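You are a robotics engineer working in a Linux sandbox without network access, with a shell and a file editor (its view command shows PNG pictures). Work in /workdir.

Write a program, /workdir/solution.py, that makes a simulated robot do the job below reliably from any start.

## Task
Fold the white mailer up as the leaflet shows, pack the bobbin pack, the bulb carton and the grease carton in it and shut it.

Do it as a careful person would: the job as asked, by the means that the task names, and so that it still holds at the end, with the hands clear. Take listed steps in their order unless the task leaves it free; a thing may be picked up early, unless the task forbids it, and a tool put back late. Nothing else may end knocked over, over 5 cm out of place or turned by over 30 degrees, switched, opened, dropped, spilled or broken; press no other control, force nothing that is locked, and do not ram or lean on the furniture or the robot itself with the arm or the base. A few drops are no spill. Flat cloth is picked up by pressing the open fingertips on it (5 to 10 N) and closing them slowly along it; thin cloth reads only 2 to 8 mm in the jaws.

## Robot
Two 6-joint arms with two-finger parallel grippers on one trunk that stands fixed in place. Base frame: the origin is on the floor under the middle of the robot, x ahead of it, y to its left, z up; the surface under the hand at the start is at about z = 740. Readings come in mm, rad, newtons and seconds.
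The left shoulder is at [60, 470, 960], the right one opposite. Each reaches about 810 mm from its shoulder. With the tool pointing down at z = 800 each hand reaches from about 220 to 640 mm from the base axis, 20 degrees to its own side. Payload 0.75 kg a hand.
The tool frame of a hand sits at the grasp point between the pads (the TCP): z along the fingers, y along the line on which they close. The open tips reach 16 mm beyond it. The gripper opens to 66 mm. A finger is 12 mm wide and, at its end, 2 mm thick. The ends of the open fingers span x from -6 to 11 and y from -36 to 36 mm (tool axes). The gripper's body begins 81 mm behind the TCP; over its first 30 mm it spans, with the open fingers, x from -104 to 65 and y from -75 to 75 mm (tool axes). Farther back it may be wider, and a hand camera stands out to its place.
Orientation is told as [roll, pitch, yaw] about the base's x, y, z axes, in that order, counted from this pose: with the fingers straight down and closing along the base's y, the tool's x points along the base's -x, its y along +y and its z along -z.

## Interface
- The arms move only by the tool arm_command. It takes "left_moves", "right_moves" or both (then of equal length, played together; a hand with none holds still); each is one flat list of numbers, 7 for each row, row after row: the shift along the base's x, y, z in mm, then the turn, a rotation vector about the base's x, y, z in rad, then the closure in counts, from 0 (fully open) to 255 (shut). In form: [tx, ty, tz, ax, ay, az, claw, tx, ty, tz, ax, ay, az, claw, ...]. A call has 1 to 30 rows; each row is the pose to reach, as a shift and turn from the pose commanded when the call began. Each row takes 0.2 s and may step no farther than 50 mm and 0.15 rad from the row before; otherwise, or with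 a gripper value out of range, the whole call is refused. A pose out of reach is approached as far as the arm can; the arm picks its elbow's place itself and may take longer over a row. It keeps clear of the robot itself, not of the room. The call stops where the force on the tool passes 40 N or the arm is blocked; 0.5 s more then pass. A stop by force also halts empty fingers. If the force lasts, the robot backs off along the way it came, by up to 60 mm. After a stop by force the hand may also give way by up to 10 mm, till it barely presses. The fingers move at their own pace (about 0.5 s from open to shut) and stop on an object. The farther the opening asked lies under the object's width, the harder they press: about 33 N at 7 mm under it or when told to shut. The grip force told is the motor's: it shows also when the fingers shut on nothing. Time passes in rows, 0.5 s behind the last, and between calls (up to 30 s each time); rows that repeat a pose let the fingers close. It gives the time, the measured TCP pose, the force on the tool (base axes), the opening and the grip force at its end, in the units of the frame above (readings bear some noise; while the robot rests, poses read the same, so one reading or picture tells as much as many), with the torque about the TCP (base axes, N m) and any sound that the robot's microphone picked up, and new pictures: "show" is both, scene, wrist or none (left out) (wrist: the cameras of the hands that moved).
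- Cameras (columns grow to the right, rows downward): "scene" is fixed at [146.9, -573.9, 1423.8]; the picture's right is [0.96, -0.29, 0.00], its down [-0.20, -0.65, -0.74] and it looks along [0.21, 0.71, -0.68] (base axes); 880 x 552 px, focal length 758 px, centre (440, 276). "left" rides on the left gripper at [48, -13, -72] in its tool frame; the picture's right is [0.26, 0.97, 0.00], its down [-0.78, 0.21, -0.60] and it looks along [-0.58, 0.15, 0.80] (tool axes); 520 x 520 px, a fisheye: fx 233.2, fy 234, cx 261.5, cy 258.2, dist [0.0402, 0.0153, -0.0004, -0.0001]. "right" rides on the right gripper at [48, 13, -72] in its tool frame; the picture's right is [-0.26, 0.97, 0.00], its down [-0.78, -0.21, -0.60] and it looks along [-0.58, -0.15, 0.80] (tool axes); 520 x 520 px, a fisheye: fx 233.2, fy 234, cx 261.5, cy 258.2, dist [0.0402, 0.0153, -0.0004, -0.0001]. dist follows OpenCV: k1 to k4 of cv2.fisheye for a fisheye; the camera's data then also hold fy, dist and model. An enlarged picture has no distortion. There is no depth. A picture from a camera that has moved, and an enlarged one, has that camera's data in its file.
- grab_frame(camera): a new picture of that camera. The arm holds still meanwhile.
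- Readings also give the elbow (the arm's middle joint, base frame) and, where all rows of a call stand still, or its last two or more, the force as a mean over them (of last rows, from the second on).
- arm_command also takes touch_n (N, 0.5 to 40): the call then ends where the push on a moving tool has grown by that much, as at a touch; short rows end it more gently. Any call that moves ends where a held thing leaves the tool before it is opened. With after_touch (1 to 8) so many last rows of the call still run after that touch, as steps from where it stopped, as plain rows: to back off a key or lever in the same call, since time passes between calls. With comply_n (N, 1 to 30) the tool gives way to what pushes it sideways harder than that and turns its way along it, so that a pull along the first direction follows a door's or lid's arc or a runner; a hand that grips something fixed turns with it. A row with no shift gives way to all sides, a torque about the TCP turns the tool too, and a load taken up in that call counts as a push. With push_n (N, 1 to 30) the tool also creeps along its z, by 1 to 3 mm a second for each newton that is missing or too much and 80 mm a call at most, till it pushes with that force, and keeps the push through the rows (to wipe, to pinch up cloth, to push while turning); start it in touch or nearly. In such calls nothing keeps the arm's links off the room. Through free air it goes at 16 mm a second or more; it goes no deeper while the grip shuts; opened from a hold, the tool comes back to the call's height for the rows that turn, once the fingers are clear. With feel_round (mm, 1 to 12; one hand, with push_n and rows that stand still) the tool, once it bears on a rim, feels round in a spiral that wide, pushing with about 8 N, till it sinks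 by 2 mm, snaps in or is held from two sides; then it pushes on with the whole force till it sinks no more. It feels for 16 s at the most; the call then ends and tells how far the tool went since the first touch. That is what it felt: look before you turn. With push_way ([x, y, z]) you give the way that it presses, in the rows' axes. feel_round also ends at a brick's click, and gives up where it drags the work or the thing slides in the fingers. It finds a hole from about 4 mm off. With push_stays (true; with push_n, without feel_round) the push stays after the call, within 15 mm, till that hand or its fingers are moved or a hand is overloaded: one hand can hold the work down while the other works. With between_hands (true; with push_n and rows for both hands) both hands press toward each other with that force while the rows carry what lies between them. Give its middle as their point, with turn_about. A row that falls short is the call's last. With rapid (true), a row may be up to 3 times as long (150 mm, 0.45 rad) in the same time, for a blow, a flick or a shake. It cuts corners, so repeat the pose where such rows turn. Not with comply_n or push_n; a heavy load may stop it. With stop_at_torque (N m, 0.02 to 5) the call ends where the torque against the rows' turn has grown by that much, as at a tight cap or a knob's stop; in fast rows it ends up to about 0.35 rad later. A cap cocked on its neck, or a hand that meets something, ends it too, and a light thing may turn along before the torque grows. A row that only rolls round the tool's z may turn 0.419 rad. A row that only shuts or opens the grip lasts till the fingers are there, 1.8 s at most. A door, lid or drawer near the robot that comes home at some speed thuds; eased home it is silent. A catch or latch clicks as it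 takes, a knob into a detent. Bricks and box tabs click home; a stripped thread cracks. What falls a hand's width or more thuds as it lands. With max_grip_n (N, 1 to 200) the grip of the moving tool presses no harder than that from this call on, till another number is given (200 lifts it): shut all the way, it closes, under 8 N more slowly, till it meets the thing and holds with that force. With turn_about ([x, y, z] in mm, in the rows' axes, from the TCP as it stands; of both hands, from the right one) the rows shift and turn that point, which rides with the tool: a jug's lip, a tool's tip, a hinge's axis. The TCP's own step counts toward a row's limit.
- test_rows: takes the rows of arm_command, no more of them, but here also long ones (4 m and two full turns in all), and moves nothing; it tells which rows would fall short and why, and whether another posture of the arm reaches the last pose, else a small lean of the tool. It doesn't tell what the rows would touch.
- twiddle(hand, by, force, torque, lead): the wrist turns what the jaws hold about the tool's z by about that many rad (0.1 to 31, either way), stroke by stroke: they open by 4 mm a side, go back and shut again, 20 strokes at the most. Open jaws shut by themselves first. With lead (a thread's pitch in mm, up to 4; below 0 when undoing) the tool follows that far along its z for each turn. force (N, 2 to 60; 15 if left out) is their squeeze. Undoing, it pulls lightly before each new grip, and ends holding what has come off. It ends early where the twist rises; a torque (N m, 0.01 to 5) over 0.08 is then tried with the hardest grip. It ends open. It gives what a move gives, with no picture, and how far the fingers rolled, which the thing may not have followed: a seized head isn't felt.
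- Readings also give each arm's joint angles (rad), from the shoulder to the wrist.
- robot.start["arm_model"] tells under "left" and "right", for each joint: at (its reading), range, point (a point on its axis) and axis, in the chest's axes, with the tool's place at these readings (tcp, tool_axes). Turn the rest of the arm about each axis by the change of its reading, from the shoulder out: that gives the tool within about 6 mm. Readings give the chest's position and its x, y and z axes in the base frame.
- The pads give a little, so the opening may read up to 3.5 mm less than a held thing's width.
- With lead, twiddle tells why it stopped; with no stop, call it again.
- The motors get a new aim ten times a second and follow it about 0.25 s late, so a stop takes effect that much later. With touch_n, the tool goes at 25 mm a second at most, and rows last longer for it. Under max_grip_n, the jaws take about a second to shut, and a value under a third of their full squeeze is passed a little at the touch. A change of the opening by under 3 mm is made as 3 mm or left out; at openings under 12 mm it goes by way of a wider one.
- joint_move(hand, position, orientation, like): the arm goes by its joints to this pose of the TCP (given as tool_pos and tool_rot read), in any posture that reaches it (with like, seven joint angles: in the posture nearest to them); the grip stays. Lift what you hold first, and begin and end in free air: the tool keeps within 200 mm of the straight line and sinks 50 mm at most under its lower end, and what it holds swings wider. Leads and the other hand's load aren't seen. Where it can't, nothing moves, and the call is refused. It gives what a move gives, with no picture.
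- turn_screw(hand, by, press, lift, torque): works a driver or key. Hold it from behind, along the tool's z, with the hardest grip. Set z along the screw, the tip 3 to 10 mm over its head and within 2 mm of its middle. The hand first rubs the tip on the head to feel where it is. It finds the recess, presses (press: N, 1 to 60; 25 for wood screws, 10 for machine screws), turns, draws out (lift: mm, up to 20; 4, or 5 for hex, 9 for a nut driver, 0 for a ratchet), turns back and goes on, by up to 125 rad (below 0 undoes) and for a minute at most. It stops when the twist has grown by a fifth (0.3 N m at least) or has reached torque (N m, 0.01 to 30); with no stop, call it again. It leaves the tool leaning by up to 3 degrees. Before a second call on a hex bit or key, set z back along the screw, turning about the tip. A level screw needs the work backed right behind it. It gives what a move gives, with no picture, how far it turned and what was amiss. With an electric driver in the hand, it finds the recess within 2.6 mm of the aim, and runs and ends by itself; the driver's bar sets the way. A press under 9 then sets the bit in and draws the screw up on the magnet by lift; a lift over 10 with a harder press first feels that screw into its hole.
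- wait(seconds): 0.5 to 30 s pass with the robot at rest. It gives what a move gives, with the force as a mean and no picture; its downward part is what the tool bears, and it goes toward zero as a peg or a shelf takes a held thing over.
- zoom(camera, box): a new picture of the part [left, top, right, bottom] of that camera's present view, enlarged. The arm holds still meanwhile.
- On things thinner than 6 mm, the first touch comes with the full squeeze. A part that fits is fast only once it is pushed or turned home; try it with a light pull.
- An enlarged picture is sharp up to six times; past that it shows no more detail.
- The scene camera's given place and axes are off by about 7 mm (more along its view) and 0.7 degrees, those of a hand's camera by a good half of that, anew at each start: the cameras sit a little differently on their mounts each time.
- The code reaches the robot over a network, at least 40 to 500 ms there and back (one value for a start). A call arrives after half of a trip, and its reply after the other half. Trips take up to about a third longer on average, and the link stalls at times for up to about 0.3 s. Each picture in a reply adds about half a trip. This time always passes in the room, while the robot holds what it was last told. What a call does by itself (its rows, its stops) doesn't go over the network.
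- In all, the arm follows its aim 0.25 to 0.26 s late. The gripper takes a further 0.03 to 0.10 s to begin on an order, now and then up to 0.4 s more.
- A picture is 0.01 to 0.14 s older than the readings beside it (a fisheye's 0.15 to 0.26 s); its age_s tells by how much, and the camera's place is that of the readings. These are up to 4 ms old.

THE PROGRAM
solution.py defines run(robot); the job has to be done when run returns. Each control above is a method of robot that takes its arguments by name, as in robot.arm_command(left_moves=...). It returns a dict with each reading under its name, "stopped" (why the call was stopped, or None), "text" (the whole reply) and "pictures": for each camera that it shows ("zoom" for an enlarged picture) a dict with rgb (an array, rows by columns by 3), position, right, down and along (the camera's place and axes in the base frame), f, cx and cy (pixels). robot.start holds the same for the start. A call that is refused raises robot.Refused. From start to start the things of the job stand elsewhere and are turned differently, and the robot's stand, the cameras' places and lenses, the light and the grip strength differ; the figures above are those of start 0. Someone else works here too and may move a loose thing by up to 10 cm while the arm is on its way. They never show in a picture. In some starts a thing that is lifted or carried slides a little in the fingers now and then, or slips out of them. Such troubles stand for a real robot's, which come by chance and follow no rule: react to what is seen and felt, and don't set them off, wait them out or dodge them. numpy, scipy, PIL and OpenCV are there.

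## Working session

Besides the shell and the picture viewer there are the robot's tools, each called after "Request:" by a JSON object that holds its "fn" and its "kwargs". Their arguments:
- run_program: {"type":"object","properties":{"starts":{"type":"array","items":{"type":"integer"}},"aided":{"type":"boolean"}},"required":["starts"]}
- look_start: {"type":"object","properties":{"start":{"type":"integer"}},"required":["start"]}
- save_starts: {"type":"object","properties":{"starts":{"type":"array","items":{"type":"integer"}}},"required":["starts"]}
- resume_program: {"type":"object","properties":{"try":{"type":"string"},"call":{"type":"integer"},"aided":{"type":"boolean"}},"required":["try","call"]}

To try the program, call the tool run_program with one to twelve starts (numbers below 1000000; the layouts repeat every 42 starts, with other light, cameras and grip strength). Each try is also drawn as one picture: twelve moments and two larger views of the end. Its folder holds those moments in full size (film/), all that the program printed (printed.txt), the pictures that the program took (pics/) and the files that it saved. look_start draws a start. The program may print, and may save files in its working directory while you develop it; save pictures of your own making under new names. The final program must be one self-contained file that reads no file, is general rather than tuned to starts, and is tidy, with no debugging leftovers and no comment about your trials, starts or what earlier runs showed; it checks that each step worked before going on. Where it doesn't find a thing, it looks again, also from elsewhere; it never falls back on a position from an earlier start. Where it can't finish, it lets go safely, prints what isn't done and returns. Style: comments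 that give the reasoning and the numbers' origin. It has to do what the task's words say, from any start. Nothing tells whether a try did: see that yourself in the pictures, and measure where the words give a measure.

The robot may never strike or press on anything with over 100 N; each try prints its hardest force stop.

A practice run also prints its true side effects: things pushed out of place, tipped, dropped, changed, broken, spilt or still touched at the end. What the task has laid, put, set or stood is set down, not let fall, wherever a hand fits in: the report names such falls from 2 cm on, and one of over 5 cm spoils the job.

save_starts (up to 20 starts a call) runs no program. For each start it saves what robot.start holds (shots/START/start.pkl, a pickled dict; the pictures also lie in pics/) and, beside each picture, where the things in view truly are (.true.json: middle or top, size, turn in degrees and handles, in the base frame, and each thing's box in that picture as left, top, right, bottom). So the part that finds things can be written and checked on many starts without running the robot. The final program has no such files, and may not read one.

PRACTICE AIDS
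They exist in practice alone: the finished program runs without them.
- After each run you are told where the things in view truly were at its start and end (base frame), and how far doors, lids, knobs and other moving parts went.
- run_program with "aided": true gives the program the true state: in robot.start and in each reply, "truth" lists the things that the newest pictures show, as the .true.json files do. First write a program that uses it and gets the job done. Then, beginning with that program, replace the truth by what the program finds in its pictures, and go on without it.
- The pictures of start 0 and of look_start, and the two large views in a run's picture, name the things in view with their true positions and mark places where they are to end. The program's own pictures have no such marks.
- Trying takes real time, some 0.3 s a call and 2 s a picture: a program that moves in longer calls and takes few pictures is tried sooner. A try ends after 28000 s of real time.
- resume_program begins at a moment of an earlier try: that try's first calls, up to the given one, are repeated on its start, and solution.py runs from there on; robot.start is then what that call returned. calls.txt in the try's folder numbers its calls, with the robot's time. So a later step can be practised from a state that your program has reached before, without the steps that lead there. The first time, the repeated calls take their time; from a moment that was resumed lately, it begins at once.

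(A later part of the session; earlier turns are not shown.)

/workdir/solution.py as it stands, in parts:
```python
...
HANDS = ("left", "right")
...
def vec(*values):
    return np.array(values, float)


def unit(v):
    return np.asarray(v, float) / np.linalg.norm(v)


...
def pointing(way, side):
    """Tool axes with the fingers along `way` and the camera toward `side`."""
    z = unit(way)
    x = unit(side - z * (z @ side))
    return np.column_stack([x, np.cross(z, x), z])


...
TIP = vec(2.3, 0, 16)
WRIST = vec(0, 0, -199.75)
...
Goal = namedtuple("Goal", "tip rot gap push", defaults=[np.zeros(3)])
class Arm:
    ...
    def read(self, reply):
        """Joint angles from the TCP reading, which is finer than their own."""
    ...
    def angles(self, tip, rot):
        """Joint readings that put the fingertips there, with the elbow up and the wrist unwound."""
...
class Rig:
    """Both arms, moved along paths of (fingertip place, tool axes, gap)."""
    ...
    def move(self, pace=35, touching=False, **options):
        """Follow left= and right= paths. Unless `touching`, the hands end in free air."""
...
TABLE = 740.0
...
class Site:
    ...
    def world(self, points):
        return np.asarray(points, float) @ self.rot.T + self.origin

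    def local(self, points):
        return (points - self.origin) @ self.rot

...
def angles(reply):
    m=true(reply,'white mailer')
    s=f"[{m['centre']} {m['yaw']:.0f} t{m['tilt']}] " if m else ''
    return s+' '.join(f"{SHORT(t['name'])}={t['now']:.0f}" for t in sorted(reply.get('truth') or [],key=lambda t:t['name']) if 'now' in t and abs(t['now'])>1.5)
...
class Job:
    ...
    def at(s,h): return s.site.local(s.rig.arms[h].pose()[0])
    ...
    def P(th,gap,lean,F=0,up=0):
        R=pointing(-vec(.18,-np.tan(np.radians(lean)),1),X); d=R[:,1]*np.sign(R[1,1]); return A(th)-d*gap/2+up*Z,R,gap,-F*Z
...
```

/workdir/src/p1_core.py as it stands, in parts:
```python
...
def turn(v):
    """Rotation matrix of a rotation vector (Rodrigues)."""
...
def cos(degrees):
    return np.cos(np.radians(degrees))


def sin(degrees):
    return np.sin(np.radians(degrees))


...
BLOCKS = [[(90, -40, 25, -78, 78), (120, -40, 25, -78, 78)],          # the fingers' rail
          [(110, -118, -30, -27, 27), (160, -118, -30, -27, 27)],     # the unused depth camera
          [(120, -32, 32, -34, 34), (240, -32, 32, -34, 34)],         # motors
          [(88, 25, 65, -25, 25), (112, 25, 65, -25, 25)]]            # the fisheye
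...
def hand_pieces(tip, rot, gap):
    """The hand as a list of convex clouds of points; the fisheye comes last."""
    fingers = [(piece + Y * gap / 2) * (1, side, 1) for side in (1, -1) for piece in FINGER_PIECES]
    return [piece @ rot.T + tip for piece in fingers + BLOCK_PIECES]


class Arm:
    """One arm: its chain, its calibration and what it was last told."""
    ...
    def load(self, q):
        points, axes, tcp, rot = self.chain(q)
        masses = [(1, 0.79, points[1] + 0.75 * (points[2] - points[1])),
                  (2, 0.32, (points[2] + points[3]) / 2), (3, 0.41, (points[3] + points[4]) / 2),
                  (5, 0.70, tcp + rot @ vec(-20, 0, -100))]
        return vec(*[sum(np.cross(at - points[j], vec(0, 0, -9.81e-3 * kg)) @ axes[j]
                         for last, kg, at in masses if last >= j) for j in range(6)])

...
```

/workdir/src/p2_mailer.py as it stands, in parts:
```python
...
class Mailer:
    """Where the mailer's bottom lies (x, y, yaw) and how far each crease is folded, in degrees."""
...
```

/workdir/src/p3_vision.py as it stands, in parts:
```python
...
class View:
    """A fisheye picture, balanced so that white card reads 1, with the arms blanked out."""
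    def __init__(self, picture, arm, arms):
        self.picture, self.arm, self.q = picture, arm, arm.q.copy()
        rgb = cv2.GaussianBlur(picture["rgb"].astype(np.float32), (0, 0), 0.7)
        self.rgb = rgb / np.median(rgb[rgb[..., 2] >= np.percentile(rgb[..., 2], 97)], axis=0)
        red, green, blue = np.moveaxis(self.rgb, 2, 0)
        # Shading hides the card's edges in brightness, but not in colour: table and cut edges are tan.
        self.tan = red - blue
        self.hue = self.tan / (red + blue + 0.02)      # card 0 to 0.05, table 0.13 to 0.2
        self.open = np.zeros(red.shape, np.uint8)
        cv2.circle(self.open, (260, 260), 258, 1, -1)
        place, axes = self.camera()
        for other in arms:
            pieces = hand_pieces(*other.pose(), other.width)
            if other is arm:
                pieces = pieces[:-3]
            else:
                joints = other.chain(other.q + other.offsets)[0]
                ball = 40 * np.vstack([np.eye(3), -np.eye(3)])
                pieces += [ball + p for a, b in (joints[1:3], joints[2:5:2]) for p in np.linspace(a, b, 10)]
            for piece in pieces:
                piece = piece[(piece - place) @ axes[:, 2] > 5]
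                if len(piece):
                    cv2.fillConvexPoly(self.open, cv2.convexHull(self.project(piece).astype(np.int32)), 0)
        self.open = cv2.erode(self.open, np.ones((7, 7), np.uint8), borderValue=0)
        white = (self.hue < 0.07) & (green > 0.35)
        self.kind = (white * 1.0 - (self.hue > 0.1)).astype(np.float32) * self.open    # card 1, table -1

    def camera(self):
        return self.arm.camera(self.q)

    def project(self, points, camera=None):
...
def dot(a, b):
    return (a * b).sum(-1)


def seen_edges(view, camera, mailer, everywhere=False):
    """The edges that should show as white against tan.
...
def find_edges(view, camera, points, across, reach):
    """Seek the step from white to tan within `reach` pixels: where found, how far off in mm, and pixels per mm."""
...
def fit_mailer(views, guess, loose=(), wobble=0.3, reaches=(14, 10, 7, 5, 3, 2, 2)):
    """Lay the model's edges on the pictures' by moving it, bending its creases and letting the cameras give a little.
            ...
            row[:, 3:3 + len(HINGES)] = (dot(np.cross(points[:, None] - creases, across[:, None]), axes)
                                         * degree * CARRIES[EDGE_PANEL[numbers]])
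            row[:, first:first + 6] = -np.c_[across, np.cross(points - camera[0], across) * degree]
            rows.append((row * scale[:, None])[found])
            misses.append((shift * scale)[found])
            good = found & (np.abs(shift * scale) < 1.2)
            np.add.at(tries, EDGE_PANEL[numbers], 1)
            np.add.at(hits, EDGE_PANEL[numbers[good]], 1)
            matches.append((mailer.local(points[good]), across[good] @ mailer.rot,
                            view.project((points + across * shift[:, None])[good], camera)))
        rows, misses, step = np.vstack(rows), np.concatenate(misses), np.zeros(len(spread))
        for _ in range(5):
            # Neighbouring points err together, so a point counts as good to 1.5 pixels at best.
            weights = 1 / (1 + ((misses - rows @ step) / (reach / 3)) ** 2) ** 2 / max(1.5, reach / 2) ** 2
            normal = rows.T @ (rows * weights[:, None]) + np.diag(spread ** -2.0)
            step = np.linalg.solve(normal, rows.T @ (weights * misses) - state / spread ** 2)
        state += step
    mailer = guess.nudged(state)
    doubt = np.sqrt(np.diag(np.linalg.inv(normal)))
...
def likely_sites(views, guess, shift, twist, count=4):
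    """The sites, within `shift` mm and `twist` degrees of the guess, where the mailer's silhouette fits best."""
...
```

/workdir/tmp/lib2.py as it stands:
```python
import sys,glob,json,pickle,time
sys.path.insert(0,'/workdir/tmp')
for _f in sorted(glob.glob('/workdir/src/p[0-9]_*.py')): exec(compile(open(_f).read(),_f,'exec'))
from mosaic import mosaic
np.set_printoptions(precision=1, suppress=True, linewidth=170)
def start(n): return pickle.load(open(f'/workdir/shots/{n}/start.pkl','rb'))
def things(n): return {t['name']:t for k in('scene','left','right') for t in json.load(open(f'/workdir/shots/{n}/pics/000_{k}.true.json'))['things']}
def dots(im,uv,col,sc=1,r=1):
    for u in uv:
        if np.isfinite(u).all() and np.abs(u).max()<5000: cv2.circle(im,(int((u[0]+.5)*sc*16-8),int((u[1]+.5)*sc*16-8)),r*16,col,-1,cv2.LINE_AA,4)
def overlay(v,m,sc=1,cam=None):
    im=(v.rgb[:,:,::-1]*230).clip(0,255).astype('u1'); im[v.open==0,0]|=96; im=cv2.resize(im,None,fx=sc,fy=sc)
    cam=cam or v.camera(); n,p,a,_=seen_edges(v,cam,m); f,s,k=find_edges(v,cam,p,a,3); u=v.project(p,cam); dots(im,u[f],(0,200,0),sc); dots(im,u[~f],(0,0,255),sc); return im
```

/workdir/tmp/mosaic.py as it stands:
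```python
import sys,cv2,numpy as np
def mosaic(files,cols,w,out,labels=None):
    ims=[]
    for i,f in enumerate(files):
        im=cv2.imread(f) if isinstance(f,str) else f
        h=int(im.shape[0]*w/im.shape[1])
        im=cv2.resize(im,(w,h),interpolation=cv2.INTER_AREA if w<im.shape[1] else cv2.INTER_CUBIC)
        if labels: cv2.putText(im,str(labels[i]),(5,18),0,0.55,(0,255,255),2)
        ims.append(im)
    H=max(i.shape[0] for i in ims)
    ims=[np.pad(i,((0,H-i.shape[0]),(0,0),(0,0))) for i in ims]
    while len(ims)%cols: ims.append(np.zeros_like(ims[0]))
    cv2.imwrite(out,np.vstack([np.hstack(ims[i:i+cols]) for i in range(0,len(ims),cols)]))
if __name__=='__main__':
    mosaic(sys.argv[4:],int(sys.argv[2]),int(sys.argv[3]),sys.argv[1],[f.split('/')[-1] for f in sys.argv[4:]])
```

View /workdir/tmp/m.png

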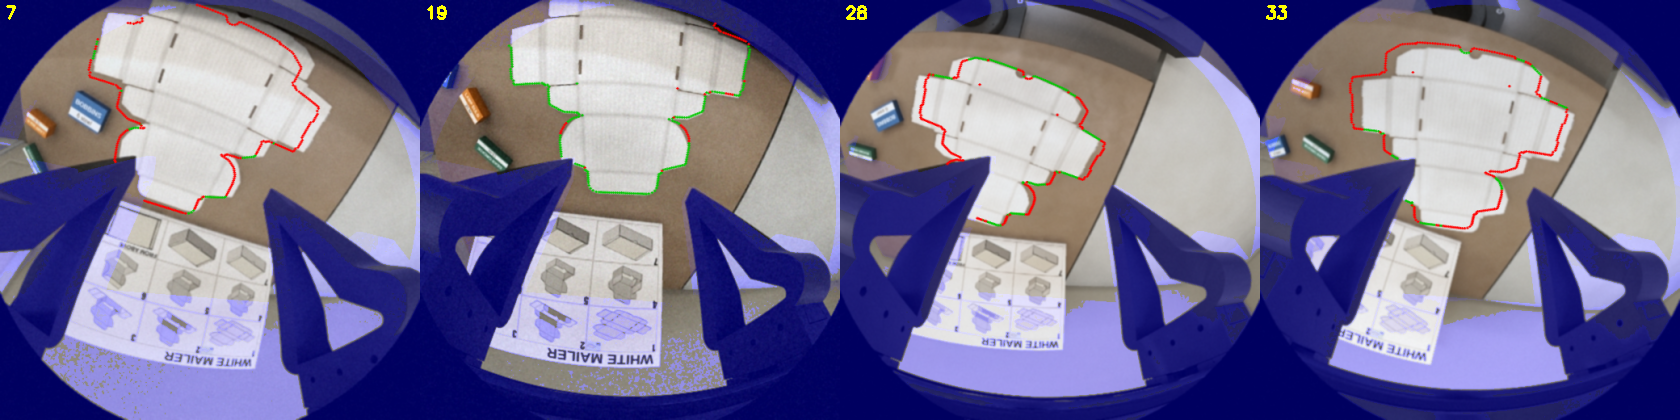

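```bash
cd /workdir/src && python3 - <<'E'
s=open('p3_vision.py').read()
s=s.replace("pieces = pieces[:-3]","pieces = pieces[:-len(BLOCKS)]")
s=s.replace('''            matches.append((mailer.local(points[good]), across[good] @ mailer.rot,
                            view.project((points + across * shift[:, None])[good], camera)))
''','''            pixels, beyond = (view.project((points + across * (shift + d)[:, None])[good], camera) for d in (0, 1))
            matches.append((view, mailer.local(points[good]), pixels, (beyond - pixels) / scale[good, None]))
''')
s+='''

def locate(views, guess, shift, twist, **options):
    """The best fit among the guess and the likely sites around it."""
    sites = [guess.site] + likely_sites(views, guess, shift, twist)
    return max((fit_mailer(views, guess.at(site), **options) for site in sites), key=merit)


def calibrate(arms, sittings):
    """Fit both arms' joint offsets and camera mounts to pictures of the flat blank.

    Each sitting is a mailer and the matches of the pictures taken while it lay still; the mailers are corrected too.
    The spreads are those that the robot's description gives for the readings and the cameras.
    """
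    spread = np.tile(np.r_[np.radians([2, 1.5, 1.5, 4, 4, 4]), [3] * 3, np.radians([0.4] * 3)], 2)

    def misses(v):
        out = [v[:24] / spread]
        for site, (_, matches) in zip(v[24:].reshape(-1, 3), sittings):
            mailer = Mailer(*site)
            for view, points, pixels, across in matches:
                own = v[12 * HANDS.index(view.arm.name):][:12]
                seen = view.project(mailer.world(points), view.arm.camera(view.q, own[:6], own[6:]))
                out.append(dot(seen - pixels, across) * 0.3)
        return np.concatenate(out)

    first = np.concatenate([np.r_[arms[n].offsets, arms[n].mount] for n in HANDS] + [m.site for m, _ in sittings])
    fit = least_squares(misses, first, x_scale=np.r_[spread, np.tile([3, 3, 1], len(sittings))], ftol=1e-4)
    for k, name in enumerate(HANDS):
        arms[name].offsets, arms[name].mount = fit.x[12 * k:][:6], fit.x[12 * k + 6:][:6]
    return Mailer(*fit.x[-3:]), np.sqrt(np.mean(fit.fun[24:] ** 2)) / 0.3
'''
open('p3_vision.py','w').write(s)
E
cat > ../dev/d1.py <<'E'
import pickle
np.set_printoptions(precision=1, suppress=True, linewidth=160)
def leaning(az,lean,cam): return pointing(-Z-np.tan(np.radians(lean))*vec(cos(az),sin(az),0),vec(cos(cam),sin(cam),0))
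def true(reply,name):
    for t in reply.get('truth') or []:
        if t['name']==name: return t
def spread_views(arm,target,count,far):
    options=[]
    for az,lean in [(0,0)]+[(a,l) for l in(22,42) for a in range(0,360,30)]:
        for cam in range(0,360,45):
            rot=leaning(az,lean,cam); sight=rot@unit(vec(-.3,0,1))
            if sight[2]>-.6: continue
            for d in(far,far+70):
                tip=target-sight*d/-sight[2]-rot@(arm.lens[0]-TIP); P=np.vstack(hand_pieces(tip,rot,66))
                if P[:,2].min()<TABLE+70 or (P[:,0]-.5*(P[:,2]-TABLE)).max()>520 or ((P[:,0]<210)&(P[:,2]<870)).any(): continue
                if np.linalg.norm(tip+rot@(WRIST-TIP)-arm.points[1])>580: continue
                try: q=arm.angles(tip,rot)
                except Unfinished: continue
                if q[4]>.4 and abs(q[3])<2.2 and abs(q[5])<2.8: options.append((q,Goal(tip,rot,66))); break
    if not options: return []
    Q=np.array([q for q,_ in options])*(3,3,3,1,2,.7); pick=[np.linalg.norm(Q-Q.mean(0),axis=1).argmin()]
    while len(pick)<min(count,len(Q)): pick.append(np.linalg.norm(Q[:,None]-Q[pick],axis=2).min(1).argmax())
    return [options[k][1] for k in sorted(pick,key=lambda k:Q[k,5])]
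def run(robot):
    rig=Rig(robot); V=[]; D=[]
    def look(h):
        v=rig.look(h); D.append((h,v.picture,{n:(a.q.copy(),a.width,a.lag.copy()) for n,a in rig.arms.items()},rig.seen['truth'])); return v
    up=lambda y,cam=180:Goal(vec(300,y,1050),leaning(180,15,cam),66)
    for yl,yr,c in((330,-40,25),(130,-220,-25)):
        rig.move(left=up(yl,180-c),right=up(yr,180+c)); V+=[look(h) for h in HANDS]
    flat=dict.fromkeys(HINGES,.1); f=locate(V[:1],Mailer(370,200,-90),168,180,loose=flat,wobble=3); m=f.mailer; M=[]
    def add(v,wob):
        f=locate([v],m,24,6,loose=flat,wobble=wob); print(v.arm.name[0],int(f.hits.sum()),int(f.tries.sum()),end=' | ')
        if f.hits.sum()>max(50,.6*f.tries.sum()): M.extend(f.matches)
    for v in V: add(v,3)
    m,rms=calibrate(rig.arms,[(m,M)])
    for h,s in(('left',1),('right',-1)):
        rig.move(**{HANDS[s>0]:Goal(vec(300,-s*330,1000),leaning(0,0,180),66)})
        c=m.world((0,50,0)); c[1]=min(c[1],130) if s<0 else c[1]
        for g in spread_views(rig.arms[h],c,9,180): rig.move(**{h:g}); add(look(h),2)
    m,rms=calibrate(rig.arms,[(m,M)]); t=true(robot.start,'white mailer'); print('\n',m.site,t['centre'],t['yaw'],rms)
    pickle.dump((robot.start,D),open('views.pkl','wb'))
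E
cat > ../c.sh <<'E'
#!/bin/bash
cd /workdir; cat src/p[0-9]_*.py "$@" > solution.py; python3 -c "import ast;ast.parse(open('solution.py').read())"; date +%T
E
chmod +x ../c.sh; ../c.sh dev/d1.py
```

```text
04:24:37
```

Request:
{"fn": "run_program", "kwargs": {"starts": [7,10,19], "aided": true}}

```text
start 7: the program ran to its end; ended at 161 s after 52 calls; force stops 0; side effects: none; picture: runs/082_start7/film.png
truly, at the start (base frame, mm): white mailer middle [271.0, 106.0, 741.0], turned -97.0 degrees; bobbin pack middle [364.0, -94.0, 748.0], turned -23.0 degrees; white mailer inside top [275.0, 106.0, 743.0], turned -97.0 degrees; bulb carton middle [394.0, -213.0, 753.0], turned 151.0 degrees; grease carton middle [488.0, -252.0, 750.0], turned -67.0 degrees; white mailer back wall middle [351.0, 96.0, 741.0], turned to -0.0 degrees (shut 90.0, open 0.0); white mailer left back ear middle [362.0, 199.0, 741.0], turned to 0.0 degrees (shut 90.0, open 0.0); white mailer lid middle [429.0, 87.0, 741.0], turned to -0.0 degrees (shut 90.0, open 0.0); white mailer left outer wall middle [284.0, 216.0, 741.0], turned to -0.0 degrees (shut 90.0, open 0.0); white mailer right back ear middle [336.0, -6.0, 741.0], turned to 0.0 degrees (shut 90.0, open 0.0); white mailer left lid wing middle [441.0, 177.0, 741.0], turned to 0.0 degrees (shut 90.0, open 0.0); white mailer left wall top middle [288.0, 245.0, 741.0], turned to 0.0 degrees (shut 90.0, open 0.0); white mailer front wall middle [191.0, 116.0, 741.0], turned to 0.0 degrees (shut 90.0, open 0.0); white mailer right outer wall middle [257.0, -3.0, 741.0], turned to -0.0 degrees (shut 90.0, open 0.0); white mailer right lid wing middle [418.0, -4.0, 741.0], turned to 0.0 degrees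 (shut 90.0, open 0.0); white mailer left front ear middle [205.0, 219.0, 741.0], turned to -0.0 degrees (shut 90.0, open 0.0)
truly, at the end (base frame, mm): white mailer middle [271.0, 106.0, 741.0], turned -97.0 degrees; bobbin pack middle [364.0, -94.0, 748.0], turned -23.0 degrees; white mailer inside top [275.0, 106.0, 743.0], turned -97.0 degrees; bulb carton middle [394.0, -213.0, 753.0], turned 151.0 degrees; grease carton middle [488.0, -252.0, 750.0], turned -67.0 degrees; white mailer right back ear middle [336.0, -6.0, 741.0], turned to 0.0 degrees (shut 90.0, open 0.0); white mailer right outer wall middle [257.0, -3.0, 741.0], turned to -0.0 degrees (shut 90.0, open 0.0); white mailer back wall middle [351.0, 96.0, 741.0], turned to -0.0 degrees (shut 90.0, open 0.0); white mailer right wall top middle [253.0, -32.0, 741.0], turned to 0.0 degrees (shut 90.0, open 0.0); white mailer right lid wing middle [418.0, -4.0, 741.0], turned to 0.0 degrees (shut 90.0, open 0.0); white mailer right inner wall middle [249.0, -61.0, 741.0], turned to 0.0 degrees (shut 90.0, open 0.0); white mailer lid middle [429.0, 87.0, 741.0], turned to -0.0 degrees (shut 90.0, open 0.0); white mailer right front ear middle [179.0, 14.0, 741.0], turned to -0.0 degrees (shut 90.0, open 0.0); white mailer front wall middle [191.0, 116.0, 741.0], turned to 0.0 degrees (shut 90.0, open 0.0); white mailer left back ear middle [362.0, 199.0, 741.0], turned to 0.0 degrees (shut 90.0, open 0.0); white mailer tuck flap middle [503.0, 77.0, 741.0], turned to -0.0 degrees (shut 90.0, open 0.0)
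truly, parts that move: white mailer back wall turns from 90 (shut) to 0 (open) degrees: -0 at the start, -0 to -0 on the way, -0 at the end; white mailer left back ear turns from 90 (shut) to 0 (open) degrees: 0 at the start, 0 to 0 on the way, 0 at the end; white mailer lid turns from 90 (shut) to 0 (open) degrees: -0 at the start, -0 to -0 on the way, -0 at the end; white mailer left outer wall turns from 90 (shut) to 0 (open) degrees: -0 at the start, -0 to -0 on the way, -0 at the end; white mailer right back ear turns from 90 (shut) to 0 (open) degrees: 0 at the start, 0 to 0 on the way, 0 at the end; white mailer left lid wing turns from 90 (shut) to 0 (open) degrees: 0 at the start, 0 to 0 on the way, 0 at the end; white mailer left wall top turns from 90 (shut) to 0 (open) degrees: 0 at the start, 0 to 0 on the way, 0 at the end; white mailer front wall turns from 90 (shut) to 0 (open) degrees: 0 at the start, 0 to 0 on the way, 0 at the end
l 177 212 | r 231 258 | l 230 283 | r 105 122 | l 279 331 | l 233 315 | l 218 338 | l 168 292 | l 136 162 | l 196 332 | l 215 363 | l 163 250 | l 156 259 | r 168 267 | r 211 326 | r 205 303 | r 190 276 | r 183 245 | r 242 311 | r 243 328 | r 126 193 | r 154 249 | 
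 [277.2 103.9 -97.7] [271.0, 106.0, 741.0] -97.0 0.7582090245607039

start 10: the program ran to its end; ended at 146 s after 49 calls; force stops 0; side effects: none; picture: runs/082_start10/film.png
truly, at the start (base frame, mm): white mailer middle [481.0, 259.0, 741.0], turned -68.0 degrees; bobbin pack middle [535.0, -130.0, 748.0], turned -64.0 degrees; white mailer inside top [484.0, 261.0, 743.0], turned -68.0 degrees; bulb carton middle [359.0, 15.0, 753.0], turned -89.0 degrees; grease carton middle [404.0, -139.0, 750.0], turned -146.0 degrees; white mailer front wall middle [407.0, 229.0, 741.0], turned to 0.0 degrees (shut 90.0, open 0.0); white mailer left front ear middle [368.0, 325.0, 741.0], turned to -0.0 degrees (shut 90.0, open 0.0); white mailer left outer wall middle [439.0, 361.0, 741.0], turned to -0.0 degrees (shut 90.0, open 0.0); white mailer left wall top middle [427.0, 388.0, 741.0], turned to 0.0 degrees (shut 90.0, open 0.0); white mailer right front ear middle [447.0, 133.0, 741.0], turned to -0.0 degrees (shut 90.0, open 0.0); white mailer left inner wall middle [416.0, 415.0, 741.0], turned to 0.0 degrees (shut 90.0, open 0.0); white mailer back wall middle [555.0, 290.0, 741.0], turned to -0.0 degrees (shut 90.0, open 0.0); white mailer right outer wall middle [523.0, 157.0, 741.0], turned to -0.0 degrees (shut 90.0, open 0.0); white mailer left back ear middle [514.0, 385.0, 741.0], turned to 0.0 degrees (shut 90.0, open 0.0); white mailer right wall top middle [534.0, 130.0, 741.0], turned to 0.0 degrees (shut 90.0, open 0.0); white mailer right back ear middle [593.0, 194.0, 741.0], turned to 0.0 degrees (shut 90.0, open 0.0)
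truly, at the end (base frame, mm): white mailer middle [481.0, 259.0, 741.0], turned -68.0 degrees; bobbin pack middle [535.0, -130.0, 748.0], turned -64.0 degrees; white mailer inside top [484.0, 261.0, 743.0], turned -68.0 degrees; bulb carton middle [359.0, 15.0, 753.0], turned -89.0 degrees; grease carton middle [404.0, -139.0, 750.0], turned -146.0 degrees; white mailer right front ear middle [447.0, 133.0, 741.0], turned to -0.0 degrees (shut 90.0, open 0.0); white mailer front wall middle [407.0, 229.0, 741.0], turned to 0.0 degrees (shut 90.0, open 0.0); white mailer right wall top middle [534.0, 130.0, 741.0], turned to 0.0 degrees (shut 90.0, open 0.0); white mailer right outer wall middle [523.0, 157.0, 741.0], turned to -0.0 degrees (shut 90.0, open 0.0); white mailer right inner wall middle [545.0, 103.0, 741.0], turned to 0.0 degrees (shut 90.0, open 0.0); white mailer right back ear middle [593.0, 194.0, 741.0], turned to 0.0 degrees (shut 90.0, open 0.0); white mailer left front ear middle [368.0, 325.0, 741.0], turned to -0.0 degrees (shut 90.0, open 0.0); white mailer back wall middle [555.0, 290.0, 741.0], turned to -0.0 degrees (shut 90.0, open 0.0); white mailer left wall top middle [427.0, 388.0, 741.0], turned to 0.0 degrees (shut 90.0, open 0.0); white mailer left outer wall middle [439.0, 361.0, 741.0], turned to -0.0 degrees (shut 90.0, open 0.0); white mailer left inner wall middle [416.0, 415.0, 741.0], turned to 0.0 degrees (shut 90.0, open 0.0)
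truly, parts that move: white mailer front wall turns from 90 (shut) to 0 (open) degrees: 0 at the start, 0 to 0 on the way, 0 at the end; white mailer left front ear turns from 90 (shut) to 0 (open) degrees: -0 at the start, -0 to -0 on the way, -0 at the end; white mailer left outer wall turns from 90 (shut) to 0 (open) degrees: -0 at the start, -0 to -0 on the way, -0 at the end; white mailer left wall top turns from 90 (shut) to 0 (open) degrees: 0 at the start, 0 to 0 on the way, 0 at the end; white mailer right front ear turns from 90 (shut) to 0 (open) degrees: -0 at the start, -0 to -0 on the way, -0 at the end; white mailer left inner wall turns from 90 (shut) to 0 (open) degrees: 0 at the start, 0 to 0 on the way, 0 at the end; white mailer back wall turns from 90 (shut) to 0 (open) degrees: -0 at the start, -0 to -0 on the way, -0 at the end; white mailer right outer wall turns from 90 (shut) to 0 (open) degrees: -0 at the start, -0 to -0 on the way, -0 at the end
l 295 318 | r 233 241 | l 322 338 | r 110 129 | l 239 295 | l 188 221 | l 308 335 | l 180 230 | l 182 220 | l 262 292 | l 277 313 | l 208 248 | l 172 190 | r 191 221 | r 339 369 | r 290 330 | r 250 300 | r 274 315 | r 296 327 | r 337 370 | r 276 318 | r 202 228 | 
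 [477.9 260.6 -67.3] [481.0, 259.0, 741.0] -68.0 0.5580970998075578

start 19: the program crashed; ended at 52 s after 17 calls; force stops 0; side effects: none; picture: runs/082_start19/film.png
truly, at the start (base frame, mm): white mailer middle [254.0, 184.0, 741.0], turned -81.0 degrees; bobbin pack middle [302.0, -170.0, 748.0], turned 156.0 degrees; white mailer inside top [258.0, 185.0, 743.0], turned -81.0 degrees; bulb carton middle [370.0, -78.0, 753.0], turned -55.0 degrees; grease carton middle [464.0, -43.0, 750.0], turned 145.0 degrees; white mailer back wall middle [333.0, 197.0, 741.0], turned to -0.0 degrees (shut 90.0, open 0.0); white mailer lid middle [411.0, 210.0, 741.0], turned to -0.0 degrees (shut 90.0, open 0.0); white mailer left lid wing middle [397.0, 300.0, 741.0], turned to 0.0 degrees (shut 90.0, open 0.0); white mailer right lid wing middle [427.0, 120.0, 741.0], turned to 0.0 degrees (shut 90.0, open 0.0); white mailer left back ear middle [315.0, 299.0, 741.0], turned to 0.0 degrees (shut 90.0, open 0.0); white mailer right back ear middle [349.0, 95.0, 741.0], turned to 0.0 degrees (shut 90.0, open 0.0); white mailer right inner wall middle [281.0, 17.0, 741.0], turned to 0.0 degrees (shut 90.0, open 0.0); white mailer tuck flap middle [485.0, 222.0, 741.0], turned to -0.0 degrees (shut 90.0, open 0.0); white mailer right wall top middle [277.0, 46.0, 741.0], turned to 0.0 degrees (shut 90.0, open 0.0); white mailer left outer wall middle [236.0, 292.0, 741.0], turned to -0.0 degrees (shut 90.0, open 0.0); white mailer right outer wall middle [272.0, 75.0, 741.0], turned to -0.0 degrees (shut 90.0, open 0.0)
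truly, at the end (base frame, mm): white mailer middle [254.0, 184.0, 741.0], turned -81.0 degrees; bobbin pack middle [302.0, -170.0, 748.0], turned 156.0 degrees; white mailer inside top [258.0, 185.0, 743.0], turned -81.0 degrees; bulb carton middle [370.0, -78.0, 753.0], turned -55.0 degrees; grease carton middle [464.0, -43.0, 750.0], turned 145.0 degrees; white mailer left wall top middle [231.0, 322.0, 741.0], turned to 0.0 degrees (shut 90.0, open 0.0); white mailer left outer wall middle [236.0, 292.0, 741.0], turned to -0.0 degrees (shut 90.0, open 0.0); white mailer left inner wall middle [226.0, 351.0, 741.0], turned to 0.0 degrees (shut 90.0, open 0.0); white mailer left back ear middle [315.0, 299.0, 741.0], turned to 0.0 degrees (shut 90.0, open 0.0); white mailer left front ear middle [159.0, 273.0, 741.0], turned to -0.0 degrees (shut 90.0, open 0.0); white mailer back wall middle [333.0, 197.0, 741.0], turned to -0.0 degrees (shut 90.0, open 0.0); white mailer left lid wing middle [397.0, 300.0, 741.0], turned to 0.0 degrees (shut 90.0, open 0.0); white mailer front wall middle [175.0, 171.0, 741.0], turned to 0.0 degrees (shut 90.0, open 0.0); white mailer lid middle [411.0, 210.0, 741.0], turned to -0.0 degrees (shut 90.0, open 0.0); white mailer right outer wall middle [272.0, 75.0, 741.0], turned to -0.0 degrees (shut 90.0, open 0.0); white mailer right back ear middle [349.0, 95.0, 741.0], turned to 0.0 degrees (shut 90.0, open 0.0)
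truly, parts that move: white mailer back wall turns from 90 (shut) to 0 (open) degrees: -0 at the start, -0 to -0 on the way, -0 at the end; white mailer lid turns from 90 (shut) to 0 (open) degrees: -0 at the start, -0 to -0 on the way, -0 at the end; white mailer left lid wing turns from 90 (shut) to 0 (open) degrees: 0 at the start, 0 to 0 on the way, 0 at the end; white mailer right lid wing turns from 90 (shut) to 0 (open) degrees: 0 at the start, 0 to 0 on the way, 0 at the end; white mailer left back ear turns from 90 (shut) to 0 (open) degrees: 0 at the start, 0 to 0 on the way, 0 at the end; white mailer right back ear turns from 90 (shut) to 0 (open) degrees: 0 at the start, 0 to 0 on the way, 0 at the end; white mailer right inner wall turns from 90 (shut) to 0 (open) degrees: 0 at the start, 0 to 0 on the way, 0 at the end; white mailer tuck flap turns from 90 (shut) to 0 (open) degrees: -0 at the start, -0 to -0 on the way, -0 at the end
l 227 260 | r 164 209 | l 246 328 | r 0 0 | l 235 349 | l 205 309 | l 187 317 | Traceback (most recent call last):
  File "<frozen runpy>", line 203, in _run_module_as_main
  File "<frozen runpy>", line 88, in _run_code
  File "solution.py", line 672, in run
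    for g in spread_views(rig.arms[h],c,9,180): rig.move(**{h:g}); add(look(h),2)
                                                ~~~~~~~~^^^^^^^^^
  File "solution.py", line 289, in move
    self.note(self.robot.arm_command(**rows, **options))
              ~~~~~~~~~~~~~~~~~~~~~~^^^^^^^^^^^^^^^^^^^
           ~~~~~~~~~~~~^^
Refused: row 6 steps farther than a row can; nothing moved
```

```bash
cd /workdir/tmp && cat >> lib2.py <<'E'
def load_views(fn):
    st,D=pickle.load(open(fn,'rb')); arms={h:Arm(h,st) for h in HANDS}; V=[]
    for h,pic,S,truth in D:
        for n,s in S.items(): arms[n].q,arms[n].width=s[:2]
        v=View(pic,arms[h],arms.values()); v.truth={t['name']:t for t in truth}; v.lag=S[h][2]; V.append(v)
    return st,arms,V
FLAT=dict.fromkeys(HINGES,.01)
def tsite(T): t=T['white mailer']; return Mailer(*t['centre'][:2],t['yaw'])
E
cat > t2.py <<'E'
from lib2 import *
acc=[[] for _ in EDGE_POINT]; ims=[]
for n in(7,10):
    st,arms,V=load_views(f'../runs/082_start{n}/views.pkl'); m=tsite(V[0].truth)
    M=[locate([v],m,24,6,loose=FLAT,wobble=3).matches[0] for v in V]; m,rms=calibrate(arms,[(m,M)]); print(m.site,rms)
    for v,P,U,A in M[4:]:
        p,R=v.camera(); cam=lambda c:(p+c[:3],turn(c[3:]/100)@R)
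        c=least_squares(lambda c:dot(v.project(m.world(P),cam(c))-U,A),np.zeros(6)).x
        k,pts,ac,al=seen_edges(v,cam(c),m); f,s,sc=find_edges(v,cam(c),pts,ac,4)
        out=EDGE_OUT[k]@m.rot.T; g=dot(ac,out)
        for i in np.flatnonzero(f&(g>.6)&(sc>.7)): acc[k[i]].append(s[i]/g[i])
    v=V[6]; ims.append(overlay(v,m,2)[:600,200:])
r=np.array([np.median(a) if len(a)>2 else np.nan for a in acc])
im=np.full((800,820,3),255,'u1'); px=lambda p:(int(p[0]*2+410),int(560-p[1]*2))
for p,o,d in zip(EDGE_POINT,EDGE_OUT,r):
    cv2.circle(im,px(p),1,(0,0,0),-1)
    if np.isfinite(d): cv2.line(im,px(p),px(p+8*d*o),(0,0,255),1)
for name in NAMES:
    m_=(EDGE_PANEL==NAMES.index(name))&np.isfinite(r)
    if m_.any() and (name[1]==1 or isinstance(name,str)): print(name,np.round(r[m_],1))
cv2.imwrite('m.png',np.hstack([cv2.resize(im,(615,600)),ims[0]]))
E
python3 t2.py
```

```text
[277.4 103.2 -97.6] 0.7827491455487854
[478.  260.7 -67.3] 0.5600689776180167
front [-0.6 -0.6 -0.7 -0.6  0.   0.1  0.1  0.1  0.   0.1  0.1  0.2  0.1  0.1  0.1  0.1  0.   0.1  0.1  0.2  0.1 -0.3 -0.1 -0.2  0.1  0.1  0.2  0.1  0.1  0.2  0.1  0.3  0.4
  0.1  0.3  0.2  0.2  0.2  0.2  0.   0.4  0.2  0.  -0.4]
back [ 0.3 -1.2 -0.7  0.3  0. ]
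lid [-0.   3.2  0.5  0.7 -0.1 -0.3  1.4 -0.2  0.3  0.6  3.2  0.5]
flap [ 0.2  0.3  0.5  0.5  0.4  0.1 -0.2 -1.  -1.8 -1.6 -1.1 -1.7 -0.9 -0.3  0.1  0.   0.5  0.4  0.3  0.2]
('front ear', 1) [ 0.3 -0.1 -0.   0.1  0.1  0.2  0.1  0.2  0.2  0.2  0.3  0.2  0.2  0.1  0.4  0.3  0.4  0.2  0.2 -0.  -0.7]
('back ear', 1) [-0.3 -0.8  0.2  0.2  0.2  0.2  0.2  0.3  0.1  0.3  0.3  0.3  0.3  0.4  0.2  0.3  0.3  0.3  0.2  0.2  0.2  0.2]
('outer', 1) [-0.9  0.2  0.3  0.5  0.8  0.1 -0.1  0.1]
('top', 1) [ 0.1  4.3 -0.3]
('inner', 1) [-0.   0.1  0.3  0.3  0.2  0.1  0.2  0.2  0.3  0.3  0.5  0.3 -0.2  0.  -1.  -0.7 -0.8 -0.8 -1.5  0.  -0.1 -0.1 -0.1 -0.1 -0.1 -0.  -0.1  0.2 -1.2 -0.8 -0.8 -0.8 -1.4
 -0.  -0.1  0.1  0.3  0.4  0.4  0.2  0.4  0.3  0.2  0.2  0.1 -0.1 -0.1]
('wing', 1) [ 0.7  1.3  0.6 -0.8 -1.8 -2.2 -3.  -4.1 -4.5 -4.4 -4.3 -4.3 -3.7 -2.6 -1.4 -0.2  0.   0.1  0.1  0.1  0.4  0.1  0.  -0.1 -0.6 -0.4 -0.3  0.  -0.2 -0.  -0.  -0.2 -0.
  0.1  0.2]
```

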